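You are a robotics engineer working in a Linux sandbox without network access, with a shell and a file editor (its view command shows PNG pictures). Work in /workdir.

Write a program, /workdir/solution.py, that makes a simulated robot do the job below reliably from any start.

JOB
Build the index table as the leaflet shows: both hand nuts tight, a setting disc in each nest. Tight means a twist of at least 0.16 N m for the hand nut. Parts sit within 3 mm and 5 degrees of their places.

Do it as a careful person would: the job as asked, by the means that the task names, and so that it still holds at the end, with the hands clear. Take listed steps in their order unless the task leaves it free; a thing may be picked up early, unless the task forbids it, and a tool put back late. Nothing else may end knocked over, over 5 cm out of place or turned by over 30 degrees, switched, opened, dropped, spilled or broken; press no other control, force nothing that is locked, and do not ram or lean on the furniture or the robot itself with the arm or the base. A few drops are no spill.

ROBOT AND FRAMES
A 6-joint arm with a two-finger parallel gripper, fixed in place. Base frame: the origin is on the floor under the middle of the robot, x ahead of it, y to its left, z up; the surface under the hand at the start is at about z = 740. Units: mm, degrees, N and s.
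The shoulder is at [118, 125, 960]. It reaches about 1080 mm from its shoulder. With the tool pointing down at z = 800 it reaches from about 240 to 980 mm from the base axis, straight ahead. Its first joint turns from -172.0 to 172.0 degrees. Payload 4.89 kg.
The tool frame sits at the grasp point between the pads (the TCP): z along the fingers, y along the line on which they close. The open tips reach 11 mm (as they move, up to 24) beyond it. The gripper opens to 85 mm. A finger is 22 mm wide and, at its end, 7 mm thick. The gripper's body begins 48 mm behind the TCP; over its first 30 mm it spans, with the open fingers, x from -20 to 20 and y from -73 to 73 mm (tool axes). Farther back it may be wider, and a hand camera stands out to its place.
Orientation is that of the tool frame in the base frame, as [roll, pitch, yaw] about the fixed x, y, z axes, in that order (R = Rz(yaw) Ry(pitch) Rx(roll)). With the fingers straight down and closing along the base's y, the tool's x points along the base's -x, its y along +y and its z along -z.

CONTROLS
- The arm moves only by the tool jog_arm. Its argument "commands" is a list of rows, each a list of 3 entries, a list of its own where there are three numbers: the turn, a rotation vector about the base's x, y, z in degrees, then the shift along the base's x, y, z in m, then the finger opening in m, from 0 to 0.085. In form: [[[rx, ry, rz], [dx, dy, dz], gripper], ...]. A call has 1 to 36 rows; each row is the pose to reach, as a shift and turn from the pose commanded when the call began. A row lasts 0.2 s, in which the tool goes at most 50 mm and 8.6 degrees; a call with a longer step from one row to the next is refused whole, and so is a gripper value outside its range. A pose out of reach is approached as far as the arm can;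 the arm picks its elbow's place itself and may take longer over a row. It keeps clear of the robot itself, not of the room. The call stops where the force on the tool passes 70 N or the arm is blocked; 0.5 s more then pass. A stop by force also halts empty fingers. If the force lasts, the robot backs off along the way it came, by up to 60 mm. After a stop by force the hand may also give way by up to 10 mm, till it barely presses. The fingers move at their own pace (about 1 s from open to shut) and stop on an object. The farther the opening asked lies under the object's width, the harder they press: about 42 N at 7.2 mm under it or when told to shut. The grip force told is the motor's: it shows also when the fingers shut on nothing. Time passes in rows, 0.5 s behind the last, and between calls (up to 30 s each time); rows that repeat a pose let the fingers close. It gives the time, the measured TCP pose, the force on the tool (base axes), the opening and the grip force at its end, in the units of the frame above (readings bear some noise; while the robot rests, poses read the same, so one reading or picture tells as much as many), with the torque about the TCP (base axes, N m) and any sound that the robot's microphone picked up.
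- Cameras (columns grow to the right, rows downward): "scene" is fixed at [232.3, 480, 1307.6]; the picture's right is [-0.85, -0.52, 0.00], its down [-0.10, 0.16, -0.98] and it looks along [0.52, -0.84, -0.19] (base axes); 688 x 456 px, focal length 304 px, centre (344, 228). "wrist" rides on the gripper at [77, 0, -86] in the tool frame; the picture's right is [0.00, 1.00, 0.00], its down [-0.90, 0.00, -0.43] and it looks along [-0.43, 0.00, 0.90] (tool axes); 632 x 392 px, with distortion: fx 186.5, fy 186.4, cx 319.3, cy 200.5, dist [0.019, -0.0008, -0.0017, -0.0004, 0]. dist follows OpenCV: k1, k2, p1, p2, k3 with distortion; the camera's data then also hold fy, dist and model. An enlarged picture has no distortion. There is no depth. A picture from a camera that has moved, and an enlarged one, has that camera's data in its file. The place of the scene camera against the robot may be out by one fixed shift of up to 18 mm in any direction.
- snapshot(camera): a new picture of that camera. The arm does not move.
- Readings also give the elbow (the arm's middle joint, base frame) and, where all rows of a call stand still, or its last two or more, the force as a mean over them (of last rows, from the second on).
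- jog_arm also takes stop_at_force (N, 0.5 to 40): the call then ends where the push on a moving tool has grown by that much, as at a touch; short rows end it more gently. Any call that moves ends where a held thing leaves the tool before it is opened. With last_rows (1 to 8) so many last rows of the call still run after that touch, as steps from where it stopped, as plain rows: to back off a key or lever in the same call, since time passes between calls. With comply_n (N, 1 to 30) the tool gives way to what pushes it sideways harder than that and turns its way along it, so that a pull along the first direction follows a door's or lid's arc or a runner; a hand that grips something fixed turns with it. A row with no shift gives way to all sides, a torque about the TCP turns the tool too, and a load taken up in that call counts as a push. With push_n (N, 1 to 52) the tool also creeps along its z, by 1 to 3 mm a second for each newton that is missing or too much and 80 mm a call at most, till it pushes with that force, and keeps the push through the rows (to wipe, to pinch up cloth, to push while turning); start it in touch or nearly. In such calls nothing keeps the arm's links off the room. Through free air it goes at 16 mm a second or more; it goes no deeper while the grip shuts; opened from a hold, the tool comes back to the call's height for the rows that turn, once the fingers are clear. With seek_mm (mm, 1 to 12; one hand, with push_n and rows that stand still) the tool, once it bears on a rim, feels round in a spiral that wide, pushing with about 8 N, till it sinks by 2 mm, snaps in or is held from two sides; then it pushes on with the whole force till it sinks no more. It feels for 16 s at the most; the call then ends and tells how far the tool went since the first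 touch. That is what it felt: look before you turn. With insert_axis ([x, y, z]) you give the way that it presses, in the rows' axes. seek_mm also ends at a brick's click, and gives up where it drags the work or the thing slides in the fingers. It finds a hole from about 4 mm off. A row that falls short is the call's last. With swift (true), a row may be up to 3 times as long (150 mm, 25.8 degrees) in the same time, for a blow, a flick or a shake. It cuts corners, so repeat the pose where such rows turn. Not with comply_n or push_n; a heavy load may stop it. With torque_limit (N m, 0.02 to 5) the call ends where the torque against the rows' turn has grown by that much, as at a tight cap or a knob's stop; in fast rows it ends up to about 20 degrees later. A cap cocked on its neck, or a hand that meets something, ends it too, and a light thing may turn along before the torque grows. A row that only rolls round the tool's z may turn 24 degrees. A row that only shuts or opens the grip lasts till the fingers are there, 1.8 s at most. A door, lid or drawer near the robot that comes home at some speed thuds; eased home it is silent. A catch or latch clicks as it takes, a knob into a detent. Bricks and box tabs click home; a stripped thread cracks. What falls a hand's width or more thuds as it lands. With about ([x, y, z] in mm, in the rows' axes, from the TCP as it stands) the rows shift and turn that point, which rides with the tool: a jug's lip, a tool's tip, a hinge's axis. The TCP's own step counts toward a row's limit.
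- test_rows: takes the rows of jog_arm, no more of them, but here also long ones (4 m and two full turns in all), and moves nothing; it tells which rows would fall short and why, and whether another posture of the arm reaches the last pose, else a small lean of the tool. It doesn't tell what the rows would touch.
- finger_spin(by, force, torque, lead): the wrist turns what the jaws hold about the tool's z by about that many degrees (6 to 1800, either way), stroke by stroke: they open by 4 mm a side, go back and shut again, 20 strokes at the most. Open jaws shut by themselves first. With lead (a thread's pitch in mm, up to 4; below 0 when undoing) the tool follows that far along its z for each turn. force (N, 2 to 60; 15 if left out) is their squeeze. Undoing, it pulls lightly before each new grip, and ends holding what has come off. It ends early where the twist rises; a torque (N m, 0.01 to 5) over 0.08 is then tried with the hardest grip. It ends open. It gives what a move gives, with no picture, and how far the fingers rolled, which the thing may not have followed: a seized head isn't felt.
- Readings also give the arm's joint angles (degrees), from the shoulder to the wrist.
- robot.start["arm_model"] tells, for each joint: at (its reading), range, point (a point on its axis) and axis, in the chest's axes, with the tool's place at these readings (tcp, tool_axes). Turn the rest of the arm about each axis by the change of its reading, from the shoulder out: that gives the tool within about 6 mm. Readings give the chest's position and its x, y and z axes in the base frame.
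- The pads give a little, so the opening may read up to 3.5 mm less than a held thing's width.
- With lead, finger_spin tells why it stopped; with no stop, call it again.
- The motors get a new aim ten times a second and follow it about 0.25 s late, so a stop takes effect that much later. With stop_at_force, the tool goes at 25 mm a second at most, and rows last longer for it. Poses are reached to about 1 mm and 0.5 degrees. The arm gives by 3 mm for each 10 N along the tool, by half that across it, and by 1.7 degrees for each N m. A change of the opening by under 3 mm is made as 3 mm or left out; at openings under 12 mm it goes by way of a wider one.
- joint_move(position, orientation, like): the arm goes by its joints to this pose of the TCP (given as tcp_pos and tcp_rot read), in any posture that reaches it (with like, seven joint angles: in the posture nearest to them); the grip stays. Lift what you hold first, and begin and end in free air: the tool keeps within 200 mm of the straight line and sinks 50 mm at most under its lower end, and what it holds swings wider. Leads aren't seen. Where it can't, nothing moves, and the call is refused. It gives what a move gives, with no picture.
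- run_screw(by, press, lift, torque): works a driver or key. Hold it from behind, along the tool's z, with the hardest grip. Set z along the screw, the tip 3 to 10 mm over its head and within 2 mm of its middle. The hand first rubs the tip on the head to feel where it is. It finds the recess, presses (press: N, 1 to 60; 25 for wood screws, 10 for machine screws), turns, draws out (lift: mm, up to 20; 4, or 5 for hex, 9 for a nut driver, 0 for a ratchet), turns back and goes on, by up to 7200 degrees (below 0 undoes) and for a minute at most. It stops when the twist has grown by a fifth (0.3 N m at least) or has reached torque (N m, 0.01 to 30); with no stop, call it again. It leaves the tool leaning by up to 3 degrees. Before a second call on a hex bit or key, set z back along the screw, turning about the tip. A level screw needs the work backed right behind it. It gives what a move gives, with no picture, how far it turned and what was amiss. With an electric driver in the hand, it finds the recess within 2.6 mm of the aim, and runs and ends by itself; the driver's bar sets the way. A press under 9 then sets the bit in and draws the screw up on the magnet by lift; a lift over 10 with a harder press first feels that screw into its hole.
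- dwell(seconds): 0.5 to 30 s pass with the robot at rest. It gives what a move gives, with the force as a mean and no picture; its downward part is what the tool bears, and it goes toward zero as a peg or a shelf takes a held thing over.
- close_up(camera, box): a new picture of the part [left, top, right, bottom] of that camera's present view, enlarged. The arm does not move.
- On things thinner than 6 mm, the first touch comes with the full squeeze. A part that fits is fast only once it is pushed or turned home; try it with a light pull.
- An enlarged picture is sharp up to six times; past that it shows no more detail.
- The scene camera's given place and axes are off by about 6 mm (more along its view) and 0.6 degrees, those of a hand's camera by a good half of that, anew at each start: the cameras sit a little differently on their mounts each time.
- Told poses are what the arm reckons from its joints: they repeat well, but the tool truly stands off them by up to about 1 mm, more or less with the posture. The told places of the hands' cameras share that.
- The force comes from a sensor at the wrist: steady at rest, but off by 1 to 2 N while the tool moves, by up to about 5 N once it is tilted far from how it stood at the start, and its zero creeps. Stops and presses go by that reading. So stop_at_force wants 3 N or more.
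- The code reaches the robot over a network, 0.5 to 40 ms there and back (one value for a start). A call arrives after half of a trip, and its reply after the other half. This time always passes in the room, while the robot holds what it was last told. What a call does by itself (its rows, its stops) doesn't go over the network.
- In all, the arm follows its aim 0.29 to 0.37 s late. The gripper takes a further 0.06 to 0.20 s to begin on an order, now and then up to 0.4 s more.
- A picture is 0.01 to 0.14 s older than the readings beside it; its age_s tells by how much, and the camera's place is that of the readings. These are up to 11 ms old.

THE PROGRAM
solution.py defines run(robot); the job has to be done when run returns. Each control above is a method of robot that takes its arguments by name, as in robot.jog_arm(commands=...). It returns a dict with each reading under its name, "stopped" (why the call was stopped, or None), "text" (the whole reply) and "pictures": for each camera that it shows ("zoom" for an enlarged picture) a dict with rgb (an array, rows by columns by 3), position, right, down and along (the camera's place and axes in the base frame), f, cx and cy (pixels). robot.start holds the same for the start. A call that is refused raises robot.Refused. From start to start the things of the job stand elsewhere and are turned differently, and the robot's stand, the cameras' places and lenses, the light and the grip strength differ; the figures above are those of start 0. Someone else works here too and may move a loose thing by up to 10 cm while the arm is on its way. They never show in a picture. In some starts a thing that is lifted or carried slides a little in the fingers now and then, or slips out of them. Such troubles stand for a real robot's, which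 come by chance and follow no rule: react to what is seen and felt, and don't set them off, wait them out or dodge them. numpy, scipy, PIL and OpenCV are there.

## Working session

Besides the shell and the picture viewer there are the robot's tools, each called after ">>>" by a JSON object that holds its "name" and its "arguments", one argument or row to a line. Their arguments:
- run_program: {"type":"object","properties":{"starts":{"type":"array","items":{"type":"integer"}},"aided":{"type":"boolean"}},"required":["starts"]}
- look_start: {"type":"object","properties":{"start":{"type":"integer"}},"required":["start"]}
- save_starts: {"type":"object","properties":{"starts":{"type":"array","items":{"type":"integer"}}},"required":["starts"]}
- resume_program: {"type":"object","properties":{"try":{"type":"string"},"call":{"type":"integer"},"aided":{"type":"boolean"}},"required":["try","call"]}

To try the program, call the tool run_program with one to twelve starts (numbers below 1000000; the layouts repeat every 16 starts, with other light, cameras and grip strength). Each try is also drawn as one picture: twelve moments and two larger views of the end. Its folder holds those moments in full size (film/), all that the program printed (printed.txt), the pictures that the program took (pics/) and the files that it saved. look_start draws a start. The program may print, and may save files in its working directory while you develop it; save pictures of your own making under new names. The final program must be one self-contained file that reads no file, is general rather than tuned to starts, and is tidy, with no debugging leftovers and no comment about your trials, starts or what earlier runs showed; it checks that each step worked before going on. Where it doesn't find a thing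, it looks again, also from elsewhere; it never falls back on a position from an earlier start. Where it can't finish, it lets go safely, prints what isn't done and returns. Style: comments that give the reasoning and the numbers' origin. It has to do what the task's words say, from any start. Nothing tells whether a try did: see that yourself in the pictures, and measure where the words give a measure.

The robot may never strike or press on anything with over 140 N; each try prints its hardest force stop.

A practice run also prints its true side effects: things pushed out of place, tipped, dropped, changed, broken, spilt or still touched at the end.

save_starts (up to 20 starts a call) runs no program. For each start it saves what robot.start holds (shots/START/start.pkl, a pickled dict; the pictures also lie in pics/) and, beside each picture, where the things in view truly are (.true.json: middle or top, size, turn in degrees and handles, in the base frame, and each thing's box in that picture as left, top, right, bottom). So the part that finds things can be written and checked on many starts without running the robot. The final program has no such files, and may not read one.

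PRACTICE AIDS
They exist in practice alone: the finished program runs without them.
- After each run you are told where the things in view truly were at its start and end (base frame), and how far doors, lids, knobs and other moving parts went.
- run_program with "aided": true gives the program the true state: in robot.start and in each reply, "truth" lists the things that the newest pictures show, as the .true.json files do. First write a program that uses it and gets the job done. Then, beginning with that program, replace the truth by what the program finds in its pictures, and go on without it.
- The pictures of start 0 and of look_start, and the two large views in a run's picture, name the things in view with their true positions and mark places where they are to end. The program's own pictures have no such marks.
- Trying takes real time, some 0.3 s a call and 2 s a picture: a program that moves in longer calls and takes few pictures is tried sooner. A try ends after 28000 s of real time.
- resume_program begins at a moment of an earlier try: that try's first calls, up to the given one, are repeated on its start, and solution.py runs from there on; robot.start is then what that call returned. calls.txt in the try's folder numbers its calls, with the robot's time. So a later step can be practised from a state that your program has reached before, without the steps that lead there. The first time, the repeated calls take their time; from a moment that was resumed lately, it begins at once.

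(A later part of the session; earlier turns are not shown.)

```bash
cd /workdir; cat src/b_vision.py
```

```text
# ---------------------------------------------------------------------------- pictures

def sample(image, uv):
    """The image's values at any array of pixel positions (cv2.remap wants them in short rows)."""
    flat = uv.reshape(-1, 2).astype(np.float32)
    rows = np.pad(flat, ((0, 1024 - len(flat) % 1024), (0, 0))).reshape(-1, 1024, 2)
    values = cv2.remap(image, rows, None, cv2.INTER_LINEAR).reshape(-1, *image.shape[2:])
    return values[:len(flat)].reshape(uv.shape[:-1] + image.shape[2:])


def tint(rgb):
    """Blueness, greenness and brightness; the first two hardly depend on the exposure."""
    r, g, b = np.moveaxis(np.float32(rgb), -1, 0)
    total = r + g + b + 20
    return np.stack([(b - r) / total, (2 * g - r - b) / total, total], -1)


class View:
    """A wrist picture with the place of the camera and of the fingers."""

    def __init__(self, picture, tcp, tool, opening, mount):
        self.rgb = picture["rgb"]
        self.tcp, self.tool, self.opening = tcp, tool, opening
        self.told_eye = np.array(picture["position"], float)
        self.told_axes = Rotation.from_matrix([picture[k] for k in ("right", "down", "along")]).as_matrix()
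        self.focal = np.array([picture["f"], picture.get("fy", picture["f"])])
        self.centre = np.array([picture["cx"], picture["cy"]])
        self.distortion = picture.get("dist")
        # The root lifts the contrast of dark parts against their shadows.
        self.image = cv2.GaussianBlur(np.sqrt(np.float32(self.rgb) * 255), (0, 0), 1.0)
        self.fields = {}
        self.remount(mount)

    def remount(self, mount):
        """Corrects the told place of the camera: a shift and a turn in its own axes, and a tilt of the
        whole hand about the base's x and y, which the joints' readings miss by up to half a degree."""
        droop = turn([*mount[6:], 0])
        self.eye = self.tcp + droop @ (self.told_eye + mount[:3] @ self.told_axes - self.tcp)
        self.axes = turn(mount[3:6]) @ self.told_axes @ droop.T

    def project(self, points):
        c = (points - self.eye) @ self.axes.T
        xy = c[..., :2] / np.maximum(c[..., 2:], 1e-3)
        if self.distortion is not None:
            k1, k2, p1, p2, _ = self.distortion
            r2 = np.minimum((xy ** 2).sum(-1, keepdims=True), 9)
            xy = xy * (1 + k1 * r2 + k2 * r2 ** 2 + 2 * (xy @ [p2, p1])[..., None]) + r2 * [p2, p1]
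        return xy * self.focal + self.centre

    def scale(self, points):
        """Pixels per mm."""
        return self.focal[0] / np.maximum((points - self.eye) @ self.axes[2], 10)

    def normals(self, points, tangents):
        t = self.project(points + 0.1 * tangents) - self.project(points)
        return t[:, ::-1] * [1, -1] / (np.linalg.norm(t, axis=1, keepdims=True) + 1e-9)

    def sees(self, points, solids=()):
        """Which points lie in the picture, hidden neither by one of the solids nor by the gripper."""
        uv = self.project(points)
        seen = ((uv > 3) & (uv < np.array(self.rgb.shape[1::-1]) - 4)).all(-1)
        ray = self.eye - points
        for x, y, radius, bottom, top in solids:
            enter, leave = (np.clip((z - points[..., 2]) / ray[..., 2], 0, 1) for z in (bottom, top - 0.5))
            off, flat = points[..., :2] - [x, y], ray[..., :2]
            nearest = np.clip(-(off * flat).sum(-1) / ((flat ** 2).sum(-1) + 1e-9), enter, leave)
            seen &= (leave <= enter) | (np.linalg.norm(off + nearest[..., None] * flat, axis=-1) > radius + 0.5)
        # The fingers fill the slab |x| < 11 of the tool frame and thicken towards the palm.
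        eye, ray = (self.eye - self.tcp) @ self.tool, -ray @ self.tool
        for x in (13, 6, 0, -6, -13):
            t = (x - eye[0]) / np.minimum(ray[..., 0], -1e-6)
            outside = np.abs(eye[1] + t * ray[..., 1]) - self.opening / 2
            behind = fingertip(self.opening) + 2 - eye[2] - t * ray[..., 2]
            seen &= ~((t < 1) & (behind > 0) & ((behind > 55) | ((outside > -1.5) & (outside < 12 + behind))))
        return seen

    def field(self, blur):
        """Edge directions as doubled angles, so that dark-on-light and light-on-dark count alike.
        Their length levels off at 1, so that a faint edge counts nearly as much as a strong one."""
        blur = round(max(blur, 1.0), 1)
        if blur not in self.fields:
            image = cv2.GaussianBlur(self.image, (0, 0), blur / 2)
            gx, gy = cv2.Sobel(image, -1, 1, 0) / 8, cv2.Sobel(image, -1, 0, 1) / 8
            xx, yy, xy = (gx * gx).sum(2), (gy * gy).sum(2), (gx * gy).sum(2)
            faint = 25 / (3 + blur)      # the slope of a step of some 30 grey levels
            field = np.dstack([xx - yy, 2 * xy]) / (xx + yy + faint ** 2)[..., None]
            self.fields[blur] = cv2.GaussianBlur(field, (0, 0), blur / 2)
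        return self.fields[blur]

    def match(self, points, tangents, shifts, step, solids):
        """How well the edges lie on those of the picture, for each of the shifts."""
        seen = self.sees(points, solids)
        nx, ny = self.normals(points, tangents)[seen].T
        field = self.field(step * self.scale(points.mean(0)))
        scores = [(sample(field, self.project(points[seen] + some[:, None])) * np.c_[nx * nx - ny * ny, 2 * nx * ny])
                  .sum((1, 2)) for some in np.array_split(shifts, len(shifts) // 4000 + 1)]
        return np.concatenate(scores) / max(seen.sum(), len(points) / 3)

    def edges_near(self, points, tangents, window):
        """For each point the picture's edge within about `window` mm: its place, normal and weight (0 to 1)."""
        uv, normal = self.project(points), self.normals(points, tangents)
        width = max(window * self.scale(points.mean(0)), 1.5)
        along = np.arange(-np.ceil(2 * width) - 2, np.ceil(2 * width) + 3) / 2
        profile = sample(self.image, uv[:, None] + along[:, None] * normal[:, None])
        slope = np.linalg.norm(profile[:, 2:] - profile[:, :-2], axis=2)
        before, middle, after, along = slope[:, :-2], slope[:, 1:-1], slope[:, 2:], along[2:-2]
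        peak = (middle >= before) & (middle > after)
        best = np.arange(len(uv)), (peak * middle * np.exp(-(along / width) ** 2)).argmax(1)
        a, b, c = before[best], middle[best], after[best]
        offset = along[best[1]] + np.clip((a - c) / np.minimum(a - 2 * b + c, -1e-6) / 4, -0.5, 0.5)
        return uv + offset[:, None] * normal, normal, peak[best] * b ** 2 / (b ** 2 + 25)

    def table_tint(self, blueness=None):
        """The table's tint, which tells the camera's colour cast and exposure, or None if it isn't in view.
        Unless its blueness is known, it is taken to be the bluest large area."""
        t = tint(cv2.blur(self.rgb, (5, 5))).reshape(-1, 3)
        t = t[(t[:, 2] > np.percentile(t[:, 2], 10)) & (np.abs(t[:, 1]) < 0.08)]
        if blueness is None:
            blueness = np.percentile(t[:, 0], 93)
        t = t[np.abs(t[:, 0] - blueness) < 0.03]       # the floor is at least 0.05 less blue, even in shadow
        return np.median(t, 0) if len(t) > 4000 else None


def search(view, kind, pose, reach, step, yaws=None, solids=()):
    """The best pose on a grid of shifts and turns around the given one."""
    spots = [np.zeros(3)]
    if kind.n_centred and reach > 3 * step:
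        shifts = grid(reach, step)
        scores = view.match(*Thing(kind, pose).edges(slice(kind.n_centred)), shifts, step, solids)
        spots, reach = [], 2 * step
        for _ in range(3):
            spots.append(shifts[scores.argmax()])
            scores[apart(shifts, spots[-1]) < 5] = -1
    loyalty = 0.004 * (yaws is not None)      # where the edges that tell the yaw are hidden, the given one stays
    if not kind.period:
        yaws = [0]
    elif yaws is None:
        yaws = np.arange(0, kind.period, np.degrees(2 * step / kind.radius))
    shifts, found = grid(reach, step), []
    for spot in spots:
        for yaw in yaws:
            thing = Thing(kind, pose + level(spot, yaw))
            scores = view.match(*thing.edges(), shifts, step, [*solids, *thing.solids()])
            found.append((scores.max() - loyalty * abs(yaw), thing.pose + level(shifts[scores.argmax()])))
    return max(found, key=lambda f: f[0])[1]


def fit(views, kind, pose, spread, windows, solids=()):
    """Draws the edges onto the pictures' by robust least squares, in shrinking windows (mm).

    `spread` tells how far each entry of the pose may plausibly move (0 holds it).  Entries past the
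    sixth are the camera's mount.  Returns them and the share of the edges that was found."""
    spread = np.array(spread, float)
    free, x = np.flatnonzero(spread), np.array(pose, float)

    def misses(x):
        if len(x) > 6:
            for view in views:
                view.remount(x[6:])
        points = Thing(kind, x).edges()[0]
        return np.concatenate([((view.project(points[seen]) - uv) * normal).sum(1) / view.scale(points[seen])
                               for view, seen, uv, normal, _ in found])

    for window in windows:
        thing = Thing(kind, x)
        points, tangents = thing.edges()
        visible = [(view, view.sees(points, [*solids, *thing.solids()])) for view in views]
        found = [(view, seen, *view.edges_near(points[seen], tangents[seen], window))
                 for view, seen in visible if seen.sum() >= 10]
        if not found:
            return x, 0.0
        strength, miss = np.concatenate([f[4] for f in found]), misses(x)
        slope = np.stack([(misses(x + 0.01 * np.eye(len(x))[k]) - miss) / 0.01 for k in free], 1)
        change = np.zeros(len(free))
        for _ in range(6):
            weight = strength / (1 + ((miss + slope @ change) * 3 / window) ** 2) ** 2 / 0.5 ** 2
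            change = np.linalg.solve(slope.T @ (slope * weight[:, None]) + np.diag(spread[free] ** -2),
                                     -slope.T @ (weight * miss) - (x - pose)[free] / spread[free] ** 2)
        x[free] += change
        miss = misses(x)
    close = np.abs(miss) < max(0.3, 0.8 / views[0].scale(x[:3]))
    return x, (strength * close).sum() / max(len(miss), len(points) / 3)


def locate(view, kind, pose, reach, yaws=None, solids=()):
    """Finds a thing near a pose, keeping its height and tilt.  Returns its pose and the share of edges found."""
    pixel = 1 / view.scale(pose[:3])
    spread = [5, 5, 0, 5 * bool(kind.period), 0, 0]
    pose = search(view, kind, pose, reach, max(1.2, pixel), yaws, solids)
    if kind.period:
        pose, _ = fit([view], kind, pose, spread, (2, 1.2), solids)
    # A second, fine search keeps the fit from settling on the wrong edge of a chamfer.
    pose = search(view, kind, pose, 1.5, max(0.25, pixel / 2), [0], solids)
    return fit([view], kind, pose, spread, (0.5, 0.35, 0.35), solids)


def refine(views, kind, pose, solids=()):
    """Fits a thing's height and tilt as well."""
    return fit(views, kind, pose, [5, 5, 5, 5 * bool(kind.period), 5, 5], (0.8, 0.5, 0.35, 0.35), solids)


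def colour_miss(view, thing, table_tint):
    """How far the thing's colour lies outside that of its kind; 0 within."""
    ring = thing.at(arc(*thing.kind.face, 40)[:, :3])
    seen = view.sees(ring, thing.solids())
    if not seen.any():
        return 1.0
    colour = against(tint(np.median(sample(view.rgb, view.project(ring[seen])), 0)), table_tint)
    low, high = np.transpose(thing.kind.colour)
    return np.abs(colour - np.clip(colour, low, high)) @ [1, 1, 0.1]


def against(tints, table_tint):
    return (tints - table_tint * [1, 1, 0]) / [1, 1, table_tint[2]]


# The table is mapped on square cells that cover the arm's whole reach.
CELL = 2.5
_AXIS = np.arange(-1200, 1200, CELL, dtype=np.float32)
CELLS = np.stack(np.meshgrid(_AXIS, _AXIS, [np.float32(0)], indexing="ij"), -1)[:, :, 0]


def cell_of(points):
    index = np.clip(np.rint((points[..., :2] - _AXIS[0]) / CELL).astype(int), 0, len(_AXIS) - 1)
    return index[..., 0], index[..., 1]


def depth_within(mask):
    return np.minimum(cv2.distanceTransform(np.uint8(mask), cv2.DIST_L2, 5), 400) * CELL


class Plan:
    """A picture redrawn as seen from straight above, true for things at height z."""

    def __init__(self, view, z, blueness):
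        points = CELLS + np.float32([0, 0, z])
        self.seen = cv2.dilate(np.uint8(view.sees(points[::8, ::8])), np.ones((3, 3))).repeat(8, 0).repeat(8, 1) > 0
        self.seen[self.seen] = view.sees(points[self.seen])
        self.table_tint = view.table_tint(blueness)
        self.tints = np.zeros(points.shape, np.float32)
        if self.table_tint is not None:
            rgb = sample(cv2.GaussianBlur(view.rgb, (0, 0), 0.7), view.project(points[self.seen]))
            self.tints[self.seen] = against(tint(rgb), self.table_tint)
        # Grey things are about 0.11 less blue than the table.  Small blue patches are bores or highlights.
        blue, green, bright = np.moveaxis(self.tints, -1, 0)
        bare = (blue > -0.06) & (np.abs(green) < 0.07) & (bright > 0.5)
        _, labels, stats, _ = cv2.connectedComponentsWithStats(np.uint8(bare), connectivity=4)
        self.bare = bare & (stats[:, 4] * CELL ** 2 > 3000)[labels]

    def blobs(self):
        """Middle and radius of the largest circles that fit into whatever covers the table."""
        depth = depth_within(~self.bare)
        smooth = cv2.GaussianBlur(depth, (0, 0), 0.7)
        peaks = (smooth == cv2.dilate(smooth, np.ones((9, 9)))) & (depth > 8) & (depth < 100) & self.seen
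        blobs = []
        for radius, middle in sorted(zip(depth[peaks], CELLS[peaks].astype(float)), key=lambda b: -b[0]):
            if all(apart(middle, other) > size for other, size in blobs):
                blobs.append((middle, radius))
        return blobs

    def stripes(self):
        """Middle and direction across of orange bars of about 21 x 150 mm.  Glare pales the orange."""
        for blueness in (-0.14, -0.18, -0.26):
            _, labels, stats, _ = cv2.connectedComponentsWithStats(
                np.uint8((self.tints[..., 0] < blueness) & (self.tints[..., 2] > 0.7)))
            for k in np.flatnonzero(np.abs(stats[:, 4] * CELL ** 2 - 3500) < 1500):
                middle, size, angle = cv2.minAreaRect(CELLS[labels == k][:, :2].copy())
                if min(size) < 32 and 130 < max(size) < 170:
                    yield np.r_[middle, 0], angle + 90 * (size[0] > size[1])
```

```bash
cd /workdir; cat src/c_arm.py src/d_bench.py
```

```text
# ---------------------------------------------------------------------------- the arm

class Hand(namedtuple("Hand", "tcp yaw lean")):
    """A pose of the tool with its closing line level.  `yaw` points from the TCP to the camera's side;
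    at `lean` 0 the fingers point down, and a positive lean swings them towards that side."""

    @property
    def axes(self):
        x = heading(self.yaw)
        return np.c_[x, np.cross(x, UP), -UP] @ turn([0, self.lean, 0])

    def moved(self, shift=0.0, yaw=0.0):
        return Hand(self.tcp + shift, self.yaw + yaw, self.lean)

    def posture(self):
        """First joint, distance from shoulder to wrist, and last joint.  The lengths are the arm model's."""
        axes = self.axes
        wrist = self.tcp - 242 * axes[:, 2] - [60, 0, 960]
        swing = bearing(wrist) - np.degrees(np.arcsin(134 / max(134, np.hypot(*wrist[:2]))))
        outward = np.cross(axes[:, 2], heading(swing + 90))
        wrist -= 100 * outward / np.linalg.norm(outward)
        return swing, np.hypot(wrist @ heading(swing), wrist[2]), bearing(outward @ axes * [-1, 1, 1])

    def reachable(self):
        """Upper arm and forearm make 817 mm, and the last joint ends at 175 degrees."""
        _, stretch, twist = self.posture()
        return 300 < stretch < 806 and abs(twist) < 168

    def within_reach(self):
        swing, stretch, _ = self.posture()
        return self.moved(-heading(swing) * max(0, stretch - 810))

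    def turn_to(self, goal):
        """The turn in yaw to the goal that doesn't take the last joint past its ends."""
        (swing0, _, twist0), (swing1, _, twist1) = self.posture(), goal.posture()
        rough = wrap(swing1 - swing0) - (twist1 - twist0)
        return rough + wrap(goal.yaw - self.yaw - rough)

    def balls(self, opening):
        """Balls (middles, radii) that cover fingers, links, body, camera and wrist."""
        side, end = opening / 2, fingertip(opening)
        half = [(x, side + 4, end - back, 5) for x in (-6, 6) for back in (5, 14)]
        half += [(0, side + 8, end - 30, 12), (0, side + 10, end - 48, 16), (0, side / 2 + 30, -55, 22)]
        balls = np.array([*half, *np.multiply(half, [1, -1, 1, 1]), (75, 0, -100, 32), (-45, 0, -97, 25),
                          (0, 0, -90, 40), (0, 0, -150, 45), (0, 0, -230, 60)])
        return self.tcp + balls[:, :3] @ self.axes.T, balls[:, 3]


def facing(position, twist, lean=0.0):
    """The hand at a position with its last joint at about `twist`; 0 has the camera towards the robot."""
    return Hand(position, Hand(position, 0.0, 0.0).posture()[0] + 180 - twist, lean)


class Arm:
    """Absolute poses on top of jog_arm, whose rows count from the pose last commanded."""

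    def __init__(self, robot):
        self.robot, self.reading = robot, robot.start
        self.opening = 85.0          # as commanded
        self.holding = None          # the width of what has to stay between the fingers
        self.aim, self.aim_axes = self.tcp, self.axes
        self.mount = np.zeros(8)
        self.wide = self.view(robot.start["pictures"]["wrist"])

    @property
    def tcp(self):
        return np.array(self.reading["tcp_pos"], float)

    @property
    def axes(self):
        return Rotation.from_euler("xyz", self.reading["tcp_rot"], degrees=True).as_matrix()

    @property
    def hand(self):
        axes = self.aim_axes
        return Hand(self.aim, bearing(axes[:, 1]) + 90, np.degrees(np.arcsin(axes[2, 0])))

    @property
    def width(self):
        return self.reading["gripper_width"]

    def send(self, hands, **options):
        """One call.  Returns whether it ran to its end."""
        rows = [[turn_of(h.axes @ self.aim_axes.T).tolist(), ((h.tcp - self.aim) / 1000).tolist(), self.opening / 1000]
                for h in hands]
        try:
            self.reading = self.robot.jog_arm(commands=rows, **options)
        except self.robot.Refused as refusal:
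            raise Setback(f"a move was refused: {refusal}") from refusal
        last = hands[-1]
        off, turned = self.tcp - last.tcp, turn_of(self.axes @ last.axes.T)
        giving = "push_n" in options or "comply_n" in options
        stopped = bool(self.reading["stopped"]) or (np.linalg.norm(off) > 10 and not giving)       # or it fell short
        # The commanded pose isn't told.  Each landing scatters round it by about 0.4 mm, so the
        # readings only nudge its estimate, unless the call ended somewhere else.
        trust = 1.0 if stopped or "comply_n" in options or np.linalg.norm(off) > 2.5 or np.linalg.norm(turned) > 2 else 0.35
        self.aim, self.aim_axes = last.tcp + trust * off, turn(trust * turned) @ last.axes
        if "push_n" in options and not stopped:       # the arm gives by 0.3 mm for each newton
            self.aim = np.r_[last.tcp[:2], self.tcp[2] - 0.3 * self.reading["contact_force"][2]]
        if self.holding and self.width < self.holding - 6:
            self.holding = None
            raise Setback("the part left the fingers")
        return not stopped

    def follow(self, hands, step=42.0, turn_step=7.8, rest=1, **options):
        """Passes through poses whose yaws count on from the present one.  Returns False at a stop."""
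        rows, last = [], self.hand
        for hand in hands:
            change = np.hypot(hand.yaw - last.yaw, hand.lean - last.lean)
            n = int(max(np.linalg.norm(hand.tcp - last.tcp) / step, change / turn_step)) + 1
            rows += [Hand(*(a + (b - a) * k / n for a, b in zip(last, hand))) for k in range(1, n + 1)]
            last = hand
        rows += rows[-1:] * rest
        while rows:
            # A call's turns are kept under half a turn, where a rotation vector flips.
            n = next((k for k, row in enumerate(rows[:36]) if abs(row.yaw - rows[0].yaw) > 150), 36)
            if not self.send(rows[:n], **options):
                return False
            rows = rows[n:]
        return True

    def move(self, goal, **options):
        """Goes straight to a pose."""
        return self.follow([goal._replace(yaw=self.hand.yaw + self.hand.turn_to(goal))], **options)

    def roll(self, angle, step, **options):
        """Turns on the spot, for which a row may be up to 24 degrees.  Returns False at a stop."""
        calls = int(abs(angle) // 140) + 1
        return all(self.follow([self.hand.moved(yaw=angle / calls)], turn_step=step, rest=0, **options) for _ in range(calls))

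    def feel(self, goal, force, **options):
        """Goes straight to a pose, slowly, until the push has grown by `force`.  Returns whether it got there."""
        return self.move(goal, step=4.5, rest=0, stop_at_force=force, **options)

    def set_opening(self, opening):
        self.opening, self.holding = min(opening, 85.0), None
        self.send([self.hand])

    def view(self, picture):
        return View(picture, self.tcp, self.axes, self.width, self.mount)

    def enlarge(self, box):
        return self.view(self.robot.close_up(camera="wrist", box=[float(b) for b in box])["pictures"]["zoom"])

    def look_at(self, middle, radius):
        """An enlarged picture of a ball.  The camera rides on the tool, so the first picture tells where it lies."""
        wide = self.wide
        point = wide.tcp + wide.tool @ self.axes.T @ (middle - self.tcp)
        size = np.array(wide.rgb.shape[1::-1])
        half = np.minimum(max(33, radius * wide.scale(point)) * size / size[1], size / 2)     # six times at most
        centre = np.clip(wide.project(point), half, size - half)
        return self.enlarge([*centre - half, *centre + half])


# ---------------------------------------------------------------------------- what lies where

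FOUND = 0.4      # share of a thing's edges that a close picture shows at the least; a wrong place gives under 0.3


class Bench:
    """Finds the things on the table and moves the hand among them."""

    def __init__(self, arm):
        self.arm = arm
        self.table = ROUGH_TABLE_Z
        self.blueness = arm.wide.table_tint()[0]            # the hand starts over the table
        self.bed = None
        self.loose, self.built = [], []
        self.bare = self.plan(arm.wide, 0).bare             # where the table has been seen
        self.room = np.full(CELLS.shape[:2], 1000.0)        # distance to unknown things such as the leaflet
        self.refuted = []                                   # sightings that a close look didn't bear out

    def plan(self, view, height):
        return Plan(view, self.table + height, self.blueness)

    def things(self, but=None):
        return [t for t in (self.bed, *self.built, *self.loose) if t and t is not but]

    def solids(self, but=None):
        return [s for t in self.things(but) for s in t.solids()]

    def cloud(self, but=None):
        return np.vstack([np.zeros((0, 3)), *[t.at(t.kind.cloud) for t in self.things(but)]])

    def missing(self, kind):
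        return sum(t.kind is kind for t in self.things()) < kind.count

    def assembly(self):
        """The bed with all that is built on it, as one thing."""
        bed, axes = self.bed.pose, attitude(self.bed.pose)
        parts = [Thing(t.kind, level((t.pose[:3] - bed[:3]) @ axes, t.pose[3] - bed[3])) for t in (self.bed, *self.built)]
        solids = [s for t in parts for s in t.solids()]
        return Thing(Kind("assembly", [], solids, [np.hstack(t.edges()) for t in parts], period=360), bed)

    def move_bed(self, pose):
        old = Thing(BED, self.bed.pose.copy())
        self.bed.pose[[0, 1, 3]] = pose[[0, 1, 3]]
        for thing in self.built:
            place = self.bed.at((thing.pose[:3] - old.pose[:3]) @ attitude(old.pose))
            thing.pose = level(place, thing.pose[3] + pose[3] - old.pose[3])

    # ---- looking round

    def overview(self, attempt=0):
        """Pictures of the whole table from above.  Each attempt takes them from other places."""
        arm, views = self.arm, []
        height, radius = ((450, 720), (380, 620), (380, 790))[attempt % 3]
        arm.opening = 85.0
        self.rise()
        left = list(np.arange(-154, 155, 22) + 8 * (attempt % 3))
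        while True:
            # Each picture shows where the table goes on.  The hand stays over it, as the room is unknown.
            spread = bearing(CELLS[self.bare & (np.linalg.norm(CELLS, axis=2) < 1100)])
            low, high = np.percentile(spread, [0.3, 99.7]) if len(spread) > 1000 else bearing(arm.tcp) + np.array([-12, 12])
            wanted = [b for b in left if low < b < high]
            if not wanted:
                return views
            b = min(wanted, key=lambda b: abs(b - bearing(arm.tcp)))
            left.remove(b)
            # The picture's long side runs outward, across the table's whole depth.
            spot = radius * heading(b) + (self.table + height) * UP
            self.travel(Hand(spot + 50 * heading(b - 90), b - 90, 0.0).within_reach(), floor=330)
            views.append(arm.enlarge([130, 0, 510, 235]))       # the part of the view above the fingers
            self.bare |= self.plan(views[-1], 0).bare

    def find_bed(self, views):
        """The bed's pose, found by its orange stripe, or None."""
        kind, found = self.assembly().kind if self.bed else BED, []
        for view in views:
            for middle, across in self.plan(view, BED_TOP).stripes():
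                for yaw in (across, across + 180):
                    pose = level(middle - STRIPE_X * heading(yaw) + self.table * UP, yaw)
                    pose = search(view, kind, pose, 6, 2, (-2, -1, 0, 1, 2))
                    found.append(fit([view], kind, pose, [10, 10, 10, 3, 0, 0], (5, 3, 2, 2)))
        pose, share = max(found, key=lambda f: f[1], default=(None, 0))
        return np.r_[pose[:2], self.table, pose[3:]] if share > 0.6 else None

    def calibrate(self, overviews):
        """The camera sits up to 10 mm off its told place.  Views of the bed from all sides tell how; the
        leaning ones tell the camera's height on the tool from the table's."""
        arm, views = self.arm, []
        for twist, height, lean in ((-150, 170, 0), (-90, 200, 22), (-30, 220, 0), (30, 170, 0), (90, 200, 22), (150, 220, 0)):
            hand = facing(self.bed.pose[:3] + height * UP, twist, lean)
            self.travel(hand.moved(-(30 - lean) * heading(hand.yaw)).within_reach(), floor=140)
            views.append(arm.look_at(self.bed.at(BED_TOP * UP), 150))
        views += [view for view in overviews if view.sees(self.bed.edges()[0]).mean() > 0.7]
        x, share = fit(views, BED, np.r_[self.bed.pose, arm.mount], [20, 20, 10, 5, 0, 0, 6, 6, 8, 1, 1, 1, 0.5, 0.5],
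                       (10, 8, 6, 4, 3, 2, 1.2, 0.8, 0.8))
        if share > 0.65:
            self.bed.pose, arm.mount, self.table = x[:6], x[6:], x[2]
        return share > 0.65

    def take_stock(self, views):
        """Lists the loose parts that the pictures show, and maps what else stands on the table."""
        sightings, self.bare = [], np.zeros_like(self.bare)
        self.loose = []
        for view in views:
            view.remount(self.arm.mount)
            plan = self.plan(view, 8)
            self.bare |= plan.bare
            for middle, radius in plan.blobs():
                for kind in PARTS:
                    if kind.blob[0] < radius < kind.blob[1]:
                        pose, share = locate(view, kind, level(middle + self.table * UP), 8 + kind.radius / 6)
                        thing = Thing(kind, pose)
                        # Print on the leaflet or on a carton has no bare table round it.
                        around = plan.bare[cell_of(thing.at(arc(kind.radius + 20, 0, 36)[:, :3]))].mean()
                        sightings.append((share - 8 * colour_miss(view, thing, plan.table_tint) - max(0, 0.35 - around), thing))
        # What several pictures agree on comes first.
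        sightings = [(score, thing) for score, thing in sightings if score > 0.33
                     and not any(t.kind is thing.kind and apart(t.pose, thing.pose) < 4 and score < 0.6 for t in self.refuted)]
        votes = [sum(s for s, t in sightings if t.kind is thing.kind and apart(t.pose, thing.pose) < 8) + score
                 for score, thing in sightings]
        for k in np.argsort(votes)[::-1]:
            thing = sightings[k][1]
            if self.missing(thing.kind) and all(apart(t.pose, thing.pose) > 22 for t in self.loose + self.built):
                self.loose.append(thing)
        known = np.zeros(self.bare.shape, np.uint8)
        known[cell_of(self.cloud())] = 1
        known = cv2.dilate(known, np.ones((11, 11))) > 0      # with their sides and shadows
        table = np.zeros_like(known, np.uint8)
        if self.bare.any():
            cv2.fillConvexPoly(table, cv2.convexHull(cv2.findNonZero(np.uint8(self.bare))), 1)
        covered = np.uint8(table & ~self.bare & ~known)
        unknown = covered & cv2.dilate(cv2.erode(covered, np.ones((21, 21))), np.ones((41, 41)))     # over 50 mm wide
        self.room = depth_within(unknown == 0) - depth_within(unknown)
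        self.bare = (self.bare | known) & (table > 0)

    def hunt(self, kind, around, seat):
        """Looks from three sides for a part that may lie at any height, on the bed or stuck over its seat."""
        arm, views = self.arm, []
        middle = np.r_[around[:2], self.table]
        for twist in (-100, 0, 100):
            hand = facing(middle + 190 * UP, twist)
            self.travel(hand.moved(-15 * heading(hand.yaw)).within_reach(), floor=140)
            views.append(arm.look_at(middle + 40 * UP, 140))
        heights = np.arange(0, 100, 3)[:, None] * UP
        edges = Thing(kind, level(middle)).edges(slice(kind.n_centred))
        spots = []
        for shifts, n in (((grid(140, 2.5) + heights[:, None]).reshape(-1, 3), 10),
                          (heights + np.r_[seat[:2] - middle[:2], 0], 1)):
            scores = sum(view.match(*edges, shifts, 2.5, ()) for view in views)
            for thing in self.things():
                if thing.kind is kind:
                    scores[np.linalg.norm(middle + shifts - thing.pose[:3], axis=1) < 9] = -9
            for _ in range(n):
                spots.append(shifts[scores.argmax()])
                scores[np.linalg.norm(shifts - spots[-1], axis=1) < 10] = -9
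        found, solids = [], self.solids()
        table_tint = arm.enlarge([130, 0, 510, 235]).table_tint(self.blueness)
        for spot in spots:
            start = search(views[1], kind, level(middle + spot), 2.4, 1.2)
            for slant in (0, 15):
                spread = [5, 5, 5, 5 * bool(kind.period), slant, slant]
                pose, share = fit(views, kind, start, spread, (3, 3, 2, 2, 1.2, 0.8, 0.5, 0.35, 0.35), solids)
                thing = Thing(kind, pose)
                # A slant lets the edges settle on the wrong chamfers, so it has to fit clearly better.
                score = share - 0.12 * bool(slant) - 8 * min(colour_miss(view, thing, table_tint) for view in views)
                if all(np.linalg.norm(pose[:3] - t.pose[:3]) > 6 for t in self.things() if t.kind is kind):
                    found.append((score, thing))
        score, thing = max(found, key=lambda f: f[0], default=(0, None))
        if score > FOUND:
            self.loose.append(thing)

    def begin(self):
        """Finds the bed and all parts; one that isn't found would be an unknown obstacle, too."""
        views = []
        for attempt in range(3):
            views += self.overview(attempt)
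            if not self.bed:
                pose = self.find_bed(views)
                self.bed = None if pose is None else Thing(BED, pose)
                if not (self.bed and self.calibrate(views)):
                    self.bed = None
                    continue
            self.take_stock(views)
            if not any(map(self.missing, PARTS)):
                break
        if not self.bed:
            raise GiveUp("the bed plate wasn't found")

    def look_again(self, kind, last_seen, seat):
        """Looks round afresh, until all parts of a kind are accounted for."""
        for attempt in range(3):
            views = self.overview(attempt)
            pose = self.find_bed(views)
            if pose is not None and (apart(pose, self.bed.pose) > 3 or abs(wrap(pose[3] - self.bed.pose[3])) > 2):
                self.move_bed(pose)
            self.take_stock(views)
            for place in (last_seen, seat):
                if self.missing(kind):
                    self.hunt(kind, place, seat)
            if not self.missing(kind):
                return

    def free_spot(self, thing):
        """The nearest bare spot where a part can be gripped from straight above."""
        taken = ~cv2.morphologyEx(np.uint8(self.bare), cv2.MORPH_CLOSE, np.ones((5, 5))).astype(bool)
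        taken[cell_of(self.cloud(but=thing))] = True
        margin = np.minimum(depth_within(~taken), self.room - 30) - thing.kind.radius
        # Upright, the hand reaches 900 mm from the first joint with room to hover.
        usable = (margin > 10) & (np.abs(apart(CELLS, np.array([60, 0])) - 665) < 215)
        if not usable.any():
            raise GiveUp(f"no free spot for the {thing.kind.name}")
        cost = apart(CELLS, thing.pose) + 10 * np.maximum(0, 40 - margin)
        return CELLS[usable][cost[usable].argmin()] + self.table * UP

    # ---- moving about

    def clearance(self, hand, opening, cloud):
        middles, radii = hand.balls(opening)
        gap = self.room[cell_of(middles)]
        cloud = cloud[apart(cloud, hand.tcp) < 200]
        if len(cloud):
            above = np.maximum(0, middles[:, None, 2] - cloud[:, 2])
            gap = np.minimum(gap, np.hypot(apart(middles[:, None], cloud), above).min(1))
        return (gap - radii).min()

    def rise(self):
        """Straight up till the fingers are above all parts."""
        hand = self.arm.hand
        if hand.tcp[2] < self.table + 150:
            self.arm.move(hand.moved((self.table + 150 - hand.tcp[2]) * UP).within_reach(), rest=0)

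    def travel(self, goal, grip=None, floor=55.0):
        """Goes to a pose round the unknown things and just over the known ones, at least `floor` over the table."""
        start, opening = self.arm.hand, self.arm.width if grip else max(self.arm.width, self.arm.opening)
        total = start.turn_to(goal)
        inward = -heading(bearing(start.tcp + goal.tcp))

        def route(detour):
            n = int(max((apart(start.tcp, goal.tcp) + 2 * detour) / 20, np.hypot(total, goal.lean - start.lean) / 7.6)) + 1
            return [Hand(start.tcp + t * (goal.tcp - start.tcp) + 4 * t * (1 - t) * detour * inward,
                         start.yaw + t * total, start.lean + t * (goal.lean - start.lean)) for t in np.linspace(0, 1, n + 1)]

        def outline(hand):
            """Middles, radii and lowest heights of all that moves."""
            middles, radii = hand.balls(opening)
            lows = middles[:, 2] - radii
            if not grip:
                return middles, radii, lows
            foot = grip.foot(hand)
            return np.vstack([middles, foot]), np.r_[radii, grip.thing.kind.radius], np.r_[lows, foot[2]]

        def cost(detour):
            gaps = [(self.room[cell_of(middles)] - radii).min() for middles, radii, _ in map(outline, route(detour))]
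            return detour + 30 * max(0, min(20, gaps[0], gaps[-1]) - min(gaps))

        hands = route(min((0, 40, 80, 130, 200), key=cost))
        cloud, heights = self.cloud(but=grip and grip.thing), []
        for hand in hands:
            middles, radii, lows = outline(hand)
            near = cloud[apart(cloud, hand.tcp) < 220]
            under = np.where(apart(middles[:, None], near) < radii[:, None] + 25, near[:, 2] + 12, 0)
            heights.append(hand.tcp[2] + (under.max(1, initial=self.table + floor) - lows).max())
        heights[0], heights[-1] = max(heights[0], start.tcp[2]), max(heights[-1], goal.tcp[2])
        # Ramps of 30 mm a stage, since the arm cuts corners.  It doesn't dip between two high stretches.
        stage = np.arange(len(hands))
        heights = (np.array(heights) - 30 * np.abs(stage[:, None] - stage)).max(1)
        heights = np.minimum(np.maximum.accumulate(heights), np.maximum.accumulate(heights[::-1])[::-1])
        hands = [h.moved((z - h.tcp[2]) * UP).within_reach() for h, z in zip(hands, heights)]
        if abs(total) < 3.8 * len(hands) and not grip:
            hands = hands[:-1:2] + hands[-1:]
        if not self.arm.follow([*hands, goal._replace(yaw=start.yaw + total)], rest=2):
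            raise Setback("the arm was stopped on its way")
```

```bash
cd /workdir; cat src/e_job.py
```

```text
# ---------------------------------------------------------------------------- the steps

HOVER = 55.0          # the TCP's height over a thing's top for a close picture
PALM = 48.0           # the gripper's body begins this far behind the TCP
TIGHT = 0.225         # the 0.16 N m asked for, plus the thread's own friction and the sensor's noise

# `seat` gives the part's pose at the end; the top of what it goes onto stands `entry` higher.
Step = namedtuple("Step", "name kind seat entry")


@dataclass
class Grip:
    """How a thing lies in the hand."""
    thing: Thing
    offset: np.ndarray      # its foot in the tool frame
    spin: float             # its yaw less the hand's
    lean: float             # the hand's lean at which it is level

    def foot(self, hand):
        return hand.tcp + hand.axes @ self.offset

    def hand_at(self, foot, yaw):
        hand = Hand(foot, yaw, self.lean)
        return hand.moved(-hand.axes @ self.offset)


def planned_grip(thing, yaw, lean):
    kind = thing.kind
    if lean == 0:
        return Grip(thing, (kind.tips + fingertip(kind.width)) * UP, thing.pose[3] - yaw, 0.0)
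    # Leaning, the tips' lower corner goes deepest; the pads touch the part 6 mm along the tips from it.
    tips = (kind.tips if kind.width < kind.radius or kind is NUT else 2.5) + 6 * np.sin(np.radians(lean))
    offset = np.array([-5, 0, fingertip(kind.width)]) - tips * Hand(None, yaw, lean).axes[2]
    return Grip(thing, offset, thing.pose[3] - yaw, lean)


def jaws(kind, play):
    return min(85.0, kind.width + play)


class Job:
    def __init__(self, robot):
        self.arm = Arm(robot)
        self.bench = Bench(self.arm)
        self.grip = None
        self.shunned = []       # hand yaws at which the present part couldn't be gripped

    def built(self, kind):
        return [t for t in self.bench.built if t.kind is kind]

    def look_at(self, thing, margin):
        kind = thing.kind
        return self.arm.look_at(thing.at(0.6 * kind.height * UP), max(kind.radius, kind.height / 2 + 10) + margin)

    def held(self):
        """The held thing, with its pose as the arm's reading and the grip tell it."""
        grip, axes = self.grip, self.arm.axes
        turned = axes @ Hand(None, -grip.spin, grip.lean).axes.T
        yaw = bearing(turned[:, 0])
        grip.thing.pose = np.r_[self.arm.tcp + axes @ grip.offset, yaw, turn_of(turned @ turn(-yaw * UP))[:2]]
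        return grip.thing

    def note_grip(self, thing, pose):
        axes = self.arm.axes
        lean = np.degrees(np.arcsin(attitude(pose)[:, 2] @ axes[:, 0]))
        offset = (pose[:3] - self.arm.tcp) @ axes * [1, 0, 1]       # the fingers centre it
        self.grip = Grip(thing, offset, pose[3] - bearing(axes[:, 1]) - 90, lean)

    # ---- choosing how to hold a part

    def unease(self, hand, opening, cloud):
        """What speaks against a pose: little clearance above all, then a wound-up wrist."""
        if not hand.reachable():
            return np.inf
        gap = self.bench.clearance(hand, opening, cloud)
        return max(0, 25 - gap) + 5 * max(0, 6 - gap) + abs(hand.posture()[2]) / 40

    def placing(self, grip, seat, cloud):
        """The best hand yaw to set a part down with, and what speaks against it."""
        kind = grip.thing.kind
        period = kind.period if kind.period > 45 else 15        # nuts and round parts may sit at any yaw
        yaws = seat[3] - grip.spin + np.arange(0, 360, period)
        hands = [grip.hand_at(seat[:3], yaw) for yaw in yaws]
        costs = np.array([self.unease(hand, jaws(kind, 12), cloud) for hand in hands])
        if kind in (DRIVER, PULLEY):        # the camera has to see the driver's nose
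            costs += np.abs(wrap(yaws - seat[3])) / 10
        if kind is PULLEY:                  # the wrist needs a quarter turn in hand
            costs += [max(0, abs(hand.posture()[2]) - 110) / 2 for hand in hands]
        return yaws[costs.argmin()], costs.min()

    def choose_grip(self, thing, seat):
        """The best grip that the arm reaches, upright if it can be.  Returns the hand's yaw and the grip."""
        kind, cloud = thing.kind, self.bench.cloud(but=thing)
        # The pads lie best on two lobes of a nut.
        yaws = thing.pose[3] + 22.5 + np.arange(0, 360, 45 if kind is NUT else 7.5)
        for lean in (0, *range(10, 51, 5)):
            options = []
            for yaw in yaws:
                grip = planned_grip(thing, yaw, lean)
                hand = grip.hand_at(thing.pose[:3], yaw)
                if hand.moved((HOVER + 15) * UP).reachable():
                    cost = self.unease(hand, jaws(kind, 18), cloud) + abs(self.arm.hand.turn_to(hand)) / 200
                    cost += sum(max(0, 40 - abs(wrap(yaw - other, 180))) for other in self.shunned)
                    if kind.period > 45 and lean == 0:
                        cost += self.placing(grip, seat, cloud)[1]
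                    options.append((cost, yaw, grip))
            cost, yaw, grip = min(options, key=lambda o: o[0], default=(np.inf, 0, None))
            if cost < np.inf:
                return yaw, grip
        self.bench.refuted.append(thing)
        raise Setback(f"the {kind.name} lies out of reach")

    # ---- picking up and setting down

    def pick(self, thing, seat):
        arm, bench, kind = self.arm, self.bench, thing.kind
        yaw, grip = self.choose_grip(thing, seat)
        arm.opening = 85.0
        hand = grip.hand_at(thing.pose[:3], yaw)
        bench.travel(hand.moved((thing.pose[2] + kind.height + HOVER - hand.tcp[2]) * UP), floor=40)
        pose, share = locate(self.look_at(thing, 20), kind, thing.pose, 15, solids=bench.solids(but=thing))
        if share < FOUND:
            bench.refuted.append(thing)
            raise Setback(f"the {kind.name} isn't where it was")
        thing.pose = pose
        if kind.period:
            yaw += wrap(pose[3] - grip.spin - yaw, kind.period)
        hand = grip.hand_at(pose[:3], yaw)
        arm.opening = jaws(kind, 18)
        arm.move(hand.moved((kind.height - kind.tips + 12) * UP), step=15, rest=2)
        if not arm.feel(hand, 7):
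            self.shunned.append(yaw)
            raise Setback(f"the fingers met something beside the {kind.name}")
        thing.pose, share = locate(self.look_at(thing, 8), kind, pose, 4, [0], bench.solids(but=thing))
        if share < FOUND or apart(pose, thing.pose) > 3:
            self.shunned.append(yaw)
            raise Setback(f"the {kind.name} isn't between the fingers")
        arm.set_opening(0.0)
        if abs(arm.width - kind.width) > 3.5:
            self.shunned.append(yaw)
            raise Setback(f"the grip on the {kind.name} failed")
        arm.holding = kind.width
        self.note_grip(thing, thing.pose)

    def carry(self, foot, yaw):
        floor = 10 + max(t.kind.height for t in self.bench.loose)     # any of them may have been moved into the way
        self.bench.travel(self.grip.hand_at(foot, yaw), self.grip, floor)

    def withdraw(self, step):
        """Draws the held part straight up if it is on its post or peg.  Returns whether it came free."""
        seat, pose = step.seat(), self.held().pose
        rise = seat[2] + step.entry + 5 - pose[2]
        return apart(pose, seat) > 8 or rise < 1 or self.arm.feel(self.arm.hand.moved(rise * UP), 15)

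    def release(self):
        thing, self.grip = self.held(), None
        self.arm.set_opening(jaws(thing.kind, 12))
        return thing

    def set_down(self):
        """Sets the held part on the table, where it can be gripped upright."""
        arm, grip = self.arm, self.grip
        spot, cloud = self.bench.free_spot(self.held()), self.bench.cloud(but=grip.thing)
        grip.lean = max(grip.lean, -12)       # further back, the camera would meet the table
        hands = [grip.hand_at(spot, arm.hand.yaw + change) for change in range(-180, 180, 15)]
        yaw = min(hands, key=lambda h: self.unease(h, jaws(grip.thing.kind, 12), cloud) + abs(arm.hand.turn_to(h)) / 10).yaw
        self.carry(spot + 28 * UP, yaw)
        arm.feel(grip.hand_at(spot - 3 * UP, yaw), 5)
        thing = self.release()
        thing.pose = level(np.r_[thing.pose[:2], spot[2]], thing.pose[3])

    # ---- putting on

    def check_work(self):
        """Measures the bed anew, as tightening a nut or someone else may have moved it."""
        work, hiding = self.bench.assembly(), self.held().solids()
        view = self.arm.look_at(work.at(30 * UP), 150)
        seen = view.sees(work.edges()[0], [*hiding, *work.solids()])
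        if seen.sum() < 30:       # a held wheel can hide nearly all of it
            return
        visible = Kind("assembly", [], work.kind.solids, [work.kind.edges[seen]], period=360)
        pose, share = fit([view], visible, work.pose, [3, 3, 0, 1, 0, 0], (3, 2, 1.2, 0.8, 0.8), hiding)
        if share < 0.3:
            raise Setback("the bed isn't where it was")
        # One picture is good to about 1 mm, so a shift as small as that is only partly believed.
        belief = 1.0 if apart(pose, work.pose) > 2 else 0.35 * (seen.sum() > 100)
        self.bench.move_bed(work.pose + belief * (pose - work.pose))

    def check_grip(self):
        """Measures the held part, which may have slid in the fingers."""
        thing = self.held()
        kind, view, yaws = thing.kind, self.look_at(thing, 12), np.arange(-14, 15, 2)
        pose, share = locate(view, kind, thing.pose, 4, yaws)
        free, _ = refine([view], kind, pose)
        # One picture tells the height less well than the grip did, so only a clear change is believed.
        if share < 0.55 or apart(pose, thing.pose) > 1.5 or abs(free[2] - pose[2]) > 1.3 or tilt(free - pose) > 1.5:
            tries = [locate(view, kind, thing.pose + level(drop * UP), 10, yaws) for drop in np.arange(-12, 5, 1.5)]
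            pose, share = max((refine([view], kind, pose) for pose, _ in tries), key=lambda f: f[1])
            if tilt(pose - thing.pose) < 2.5:
                pose, share = locate(view, kind, np.r_[pose[:4], thing.pose[4:]], 1, [0])
        if share < FOUND + 0.1 or tilt(pose - thing.pose) > 0:
            raise Setback(f"the {kind.name} lies askew in the fingers")
        self.note_grip(thing, pose)

    def lower(self, height):
        """Lowers the held part to 2.5 mm under a height, or until it bears, giving way sideways to the post.
        Returns how far above that height its foot is."""
        self.arm.feel(self.arm.hand.moved((height - 2.5 - self.held().pose[2]) * UP), 7, comply_n=2.5)
        return self.held().pose[2] - height

    def thread_on(self, seat, entry, yaw, rest):
        """Lowers the held part to `rest` over its seat, and returns how far above the seat it came to bear.
        Where it catches on a rim, a post's tip or its shoulder, the hand feels round for the way in."""
        arm = self.arm
        arm.move(self.grip.hand_at(seat[:3] + (entry + 3) * UP, yaw), step=15)
        gap = self.lower(seat[2] + rest) + rest
        for _ in range(4):
            if gap < min(entry - 2, 12):        # squares, the lock disc and threads stop a part 7 to 10 mm short
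                return gap
            arm.send([arm.hand] * 3, push_n=6, seek_mm=5)
            gap = self.held().pose[2] - seat[2]
        raise Setback(f"the {self.grip.thing.kind.name} didn't go on")

    def rock_home(self, seat, yaw, gap, step):
        """Tries yaws to either side until a wheel drops past the lock disc or over the square."""
        arm, off = self.arm, 0
        for k in (0, 1, -1, 2, -2, 3, -3, 4, -4):
            if gap < 3:
                break
            off = k * step
            arm.move(arm.hand.moved(2 * UP)._replace(yaw=yaw + off), rest=0)
            gap = self.lower(seat[2])
        if gap >= 3:
            raise Setback(f"the {self.grip.thing.kind.name} didn't go home")
        if off:
            arm.roll(-off, 0.4, torque_limit=0.15)

    def key_pulley(self, seat, gap):
        """The pulley's square socket can't be seen, so it is turned under a light push until it drops."""
        arm, rocks = self.arm, 0
        way = 1 if arm.hand.posture()[2] > 0 else -1
        for _ in range(32):
            if gap < 2.5:
                return
            arm.roll(7.5 * way, 1.3, push_n=4)
            before, gap = gap, self.held().pose[2] - seat[2]
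            # On the square's lead-in the pulley takes the driver along, so there it is rocked instead.
            rocks = 4 if gap < before - 1.2 else max(0, rocks - 1)
            if rocks:
                way = -way
            if abs(arm.hand.posture()[2]) > 160:
                way = 1 if arm.hand.posture()[2] > 0 else -1
        raise Setback("the pulley didn't drop onto its square")

    def driver_error(self):
        """How far the driver's pin points beside the stripe, or None if it isn't seen."""
        bench, driver = self.bench, self.built(DRIVER)[0]
        view, solids = self.arm.look_at(driver.at(np.array([15, 0, 15])), 80), bench.solids(but=driver)
        pose, _ = locate(view, DRIVER, driver.pose, 0, None, solids)
        pose, share = fit([view], DRIVER, pose, [1, 1, 2, 3, 1, 1], (1.5, 1, 0.6, 0.6), solids)
        if share < FOUND:
            return None
        driver.pose[3] = pose[3]
        return wrap(pose[3] - bench.bed.pose[3])

    def aim_driver(self):
        """Turns the driver by the held pulley.  The square's play swallows the first two or three degrees."""
        for _ in range(7):
            self.held()
            error = self.driver_error()
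            if error is None or abs(error) < 1.2:
                return
            self.arm.follow([self.arm.hand.moved(yaw=-np.clip(error, -60, 60))], turn_step=3)

    def true_driver(self):
        """The driver turns freely on its post, so a nut or a finger may have dragged it off the stripe."""
        arm, bench, pulley = self.arm, self.bench, self.built(PULLEY)[0]
        foot = pulley.pose[:3].copy()
        grip = planned_grip(pulley, pulley.pose[3], 0)
        yaw, _ = self.placing(grip, level(foot, bench.bed.pose[3]), bench.cloud(but=pulley))
        for attempt in range(5):
            arm.opening = jaws(PULLEY, 16)
            bench.travel(grip.hand_at(foot + (60 + 10 * attempt) * UP, yaw))
            error = self.driver_error()
            if error is not None and abs(error) < 2.2:
                return
            if error is not None and arm.feel(grip.hand_at(foot, yaw), 7):
                arm.set_opening(0.0)
                self.grip = grip
                self.aim_driver()
                self.release().pose = level(foot)
        print("The driver's pin wasn't seen to point to the stripe.")

    def tighten(self, seat):
        """Runs the nut down in strokes of whole lobes, so that each new grip finds the lobes as they were."""
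        arm, zero, axis = self.arm, 0.02, self.arm.hand.tcp[:2]
        arm.holding = None
        for _ in range(16):
            # A torque stop comes a row late, so the last turns are slow.
            speed = 23 if self.held().pose[2] - seat[2] > 3 else 11.5
            ran = arm.roll(-45 * ((165 - arm.hand.posture()[2]) // 45), speed, push_n=4, torque_limit=0.1)
            if not ran and self.pull_tight(zero):
                if self.held().pose[2] - seat[2] > 4:
                    raise GiveUp("the nut binds before it is home")
                return
            height = max(arm.tcp[2], seat[2] + self.grip.offset[2])
            arm.set_opening(jaws(NUT, 13))
            arm.roll(45 * ((165 + arm.hand.posture()[2]) // 45), 23)
            arm.move(arm.hand._replace(tcp=np.r_[axis, height]), rest=0)
            zero += (arm.reading["wrist_torque"][2] - zero) / 3
            arm.set_opening(0.0)
            if abs(arm.width - NUT.width) > 3.5:
                raise Setback("the nut came off its post")
        raise Setback("the nut doesn't get tight")

    def pull_tight(self, zero):
        """Turns on in small steps, as far as the wrist goes, until two readings in a row show the twist."""
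        arm, last = self.arm, 0.0
        for _ in range(20):
            if arm.hand.posture()[2] > 169:
                break
            arm.follow([arm.hand.moved(yaw=-1.5 if last > TIGHT else -3)], rest=2)
            twist = arm.reading["wrist_torque"][2] - zero
            if min(twist, last) > TIGHT:
                return True
            last = twist
        return False

    def inspect(self, thing, seat):
        """Looks at a part that has been let go of; it has to lie on its seat."""
        arm, bench, kind = self.arm, self.bench, thing.kind
        height = max(seat[2] + kind.height + HOVER, bench.table + STAR_POST[2] + 40)
        arm.move(arm.hand.moved((height - arm.hand.tcp[2]) * UP), step=25, rest=0)
        arm.opening = 85.0
        arm.follow([arm.hand], rest=2)
        thing.pose = seat.copy()
        view, solids = self.look_at(thing, 10), bench.solids(but=thing)
        pose, share = locate(view, kind, seat, 5, None if kind is NUT else np.arange(-12, 13, 1.5), solids)
        pose, share = max((pose, share), refine([view], kind, pose, solids), key=lambda f: f[1])
        if share < FOUND or not sits(kind, pose, seat):
            raise Setback(f"the {kind.name} doesn't sit right")
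        thing.pose[3] = pose[3]

    def put_on(self, thing, step):
        """Takes a part from wherever it lies to its seat."""
        arm, kind = self.arm, step.kind
        on_post = apart(thing.pose, step.seat()) < 3
        aslant = tilt(thing.pose) > 3 or (thing.pose[2] > self.bench.table + 3 and not on_post)
        self.pick(thing, step.seat())
        if not (kind is NUT and on_post):       # a nut may have caught its thread
            if not self.withdraw(step):
                raise Setback(f"the {kind.name} is stuck on its post")
            if aslant or self.grip.lean > 5:
                self.set_down()
                self.pick(thing, step.seat())
            yaw, _ = self.placing(self.grip, step.seat(), self.bench.cloud(but=thing))
            self.carry(step.seat()[:3] + (step.entry + 14) * UP, yaw)
            self.check_work()
            self.check_grip()
            seat = step.seat()
            if kind.period > 45:
                yaw += wrap(seat[3] - self.grip.spin - yaw, kind.period)
            # The palm would meet the post before a bush is down, so the bush slides the last few mm.
            rest = max(0.0, step.entry + 5 - PALM - self.grip.offset[2])
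            gap = self.thread_on(seat, step.entry, yaw, rest)
            if kind is PULLEY:
                self.key_pulley(seat, gap)
                self.aim_driver()
            elif kind in (STAR, DIAL):
                self.rock_home(seat, yaw, gap, 0.8 if kind is STAR else 1.5)
            elif kind is not NUT and gap > rest + 3:
                raise Setback(f"the {kind.name} stuck on the way down")
        if kind is NUT:
            self.tighten(step.seat())
        self.release()
        self.inspect(thing, step.seat())

    def let_go(self, step):
        """After a setback: a held part goes back onto the table; empty fingers open and rise."""
        if self.arm.holding and self.withdraw(step):
            self.set_down()
        else:
            if self.grip:
                self.held()
            self.grip = None
            self.arm.set_opening(max(self.arm.width, jaws(step.kind, 14)))
        self.bench.rise()

    def do(self, step):
        """One step, with a fresh look round after each setback."""
        bench, kind = self.bench, step.kind
        self.shunned, thing, trouble = [], None, None
        for _ in range(8):
            try:
                if trouble:
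                    self.let_go(step)
                if trouble or bench.missing(kind):
                    bench.look_again(kind, thing.pose if thing else step.seat(), step.seat())
                # What lies on the bed is in the way of the others, so it comes first.
                thing = min((t for t in bench.loose if t.kind is kind), default=None,
                            key=lambda t: apart(t.pose, bench.bed.pose) - 1000 * (t.pose[2] > bench.table + 3))
                if not thing:
                    raise GiveUp(f"no {kind.name} was found")
                if kind is not NUT and sits(kind, thing.pose, step.seat()):
                    thing.pose = np.r_[step.seat()[:3], thing.pose[3], 0, 0]
                else:
                    self.put_on(thing, step)
                bench.loose.remove(thing)
                bench.built.append(thing)
                return
            except Setback as setback:
                trouble = str(setback)
                print(f"{step.name}: {trouble}")
        raise GiveUp(trouble)

    def steps(self):
        bed = self.bench.bed

        def on_post(name, kind, post, height):
            return Step(name, kind, lambda: level(bed.at(np.r_[post[:2], height]), bed.pose[3]), post[2] - height)

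        def on_peg(k):
            return lambda: level(self.built(DIAL)[0].at(PEG_CIRCLE * heading(CORNERS[k]) + 8 * UP))

        def in_nest(k):
            return lambda: self.built(NEST)[k].pose + level(11.7 * UP)

        # Each seat's height is the sum of what lies under it; the nuts bear on the posts' shoulders.
        return [on_post("tall bush", TALL_BUSH, STAR_POST, 17), on_post("short bush", SHORT_BUSH, DRIVER_POST, 17),
                on_post("driver wheel", DRIVER, DRIVER_POST, 27), on_post("star wheel", STAR, STAR_POST, 33),
                on_post("toothed pulley", PULLEY, DRIVER_POST, 58), on_post("hand nut on the driver post", NUT, DRIVER_POST, 78.5),
                on_post("dial plate", DIAL, STAR_POST, 57), on_post("hand nut on the star post", NUT, STAR_POST, 83.5),
                *[Step(f"disc nest {k + 1}", NEST, on_peg(k), 8) for k in range(4)],
                *[Step(f"setting disc {k + 1}", DISC, in_nest(k), 4.3) for k in range(4)]]

    def build(self):
        self.bench.begin()
        steps = self.steps()
        for k, step in enumerate(steps):
            try:
                self.do(step)
                if step.kind is NUT or step is steps[-1]:
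                    self.true_driver()
            except GiveUp as reason:
                print(f"Not done ({reason}):", ", ".join(s.name for s in steps[k:]))
                self.let_go(step)
                return
        self.bench.rise()
        print("All steps are done.")


def sits(kind, pose, seat):
    """Whether a measured pose is that of the seat, to half of what the task allows."""
    turned = abs(wrap(pose[3] - seat[3], kind.period)) if kind.period > 45 else 0
    return apart(pose, seat) < 1.8 and abs(pose[2] - seat[2]) < 2 and tilt(pose) < 3 and turned < (15 if kind is DRIVER else 3.5)


def run(robot):
    try:
        Job(robot).build()
    except (GiveUp, Setback) as reason:
        print("Not done:", reason)
```

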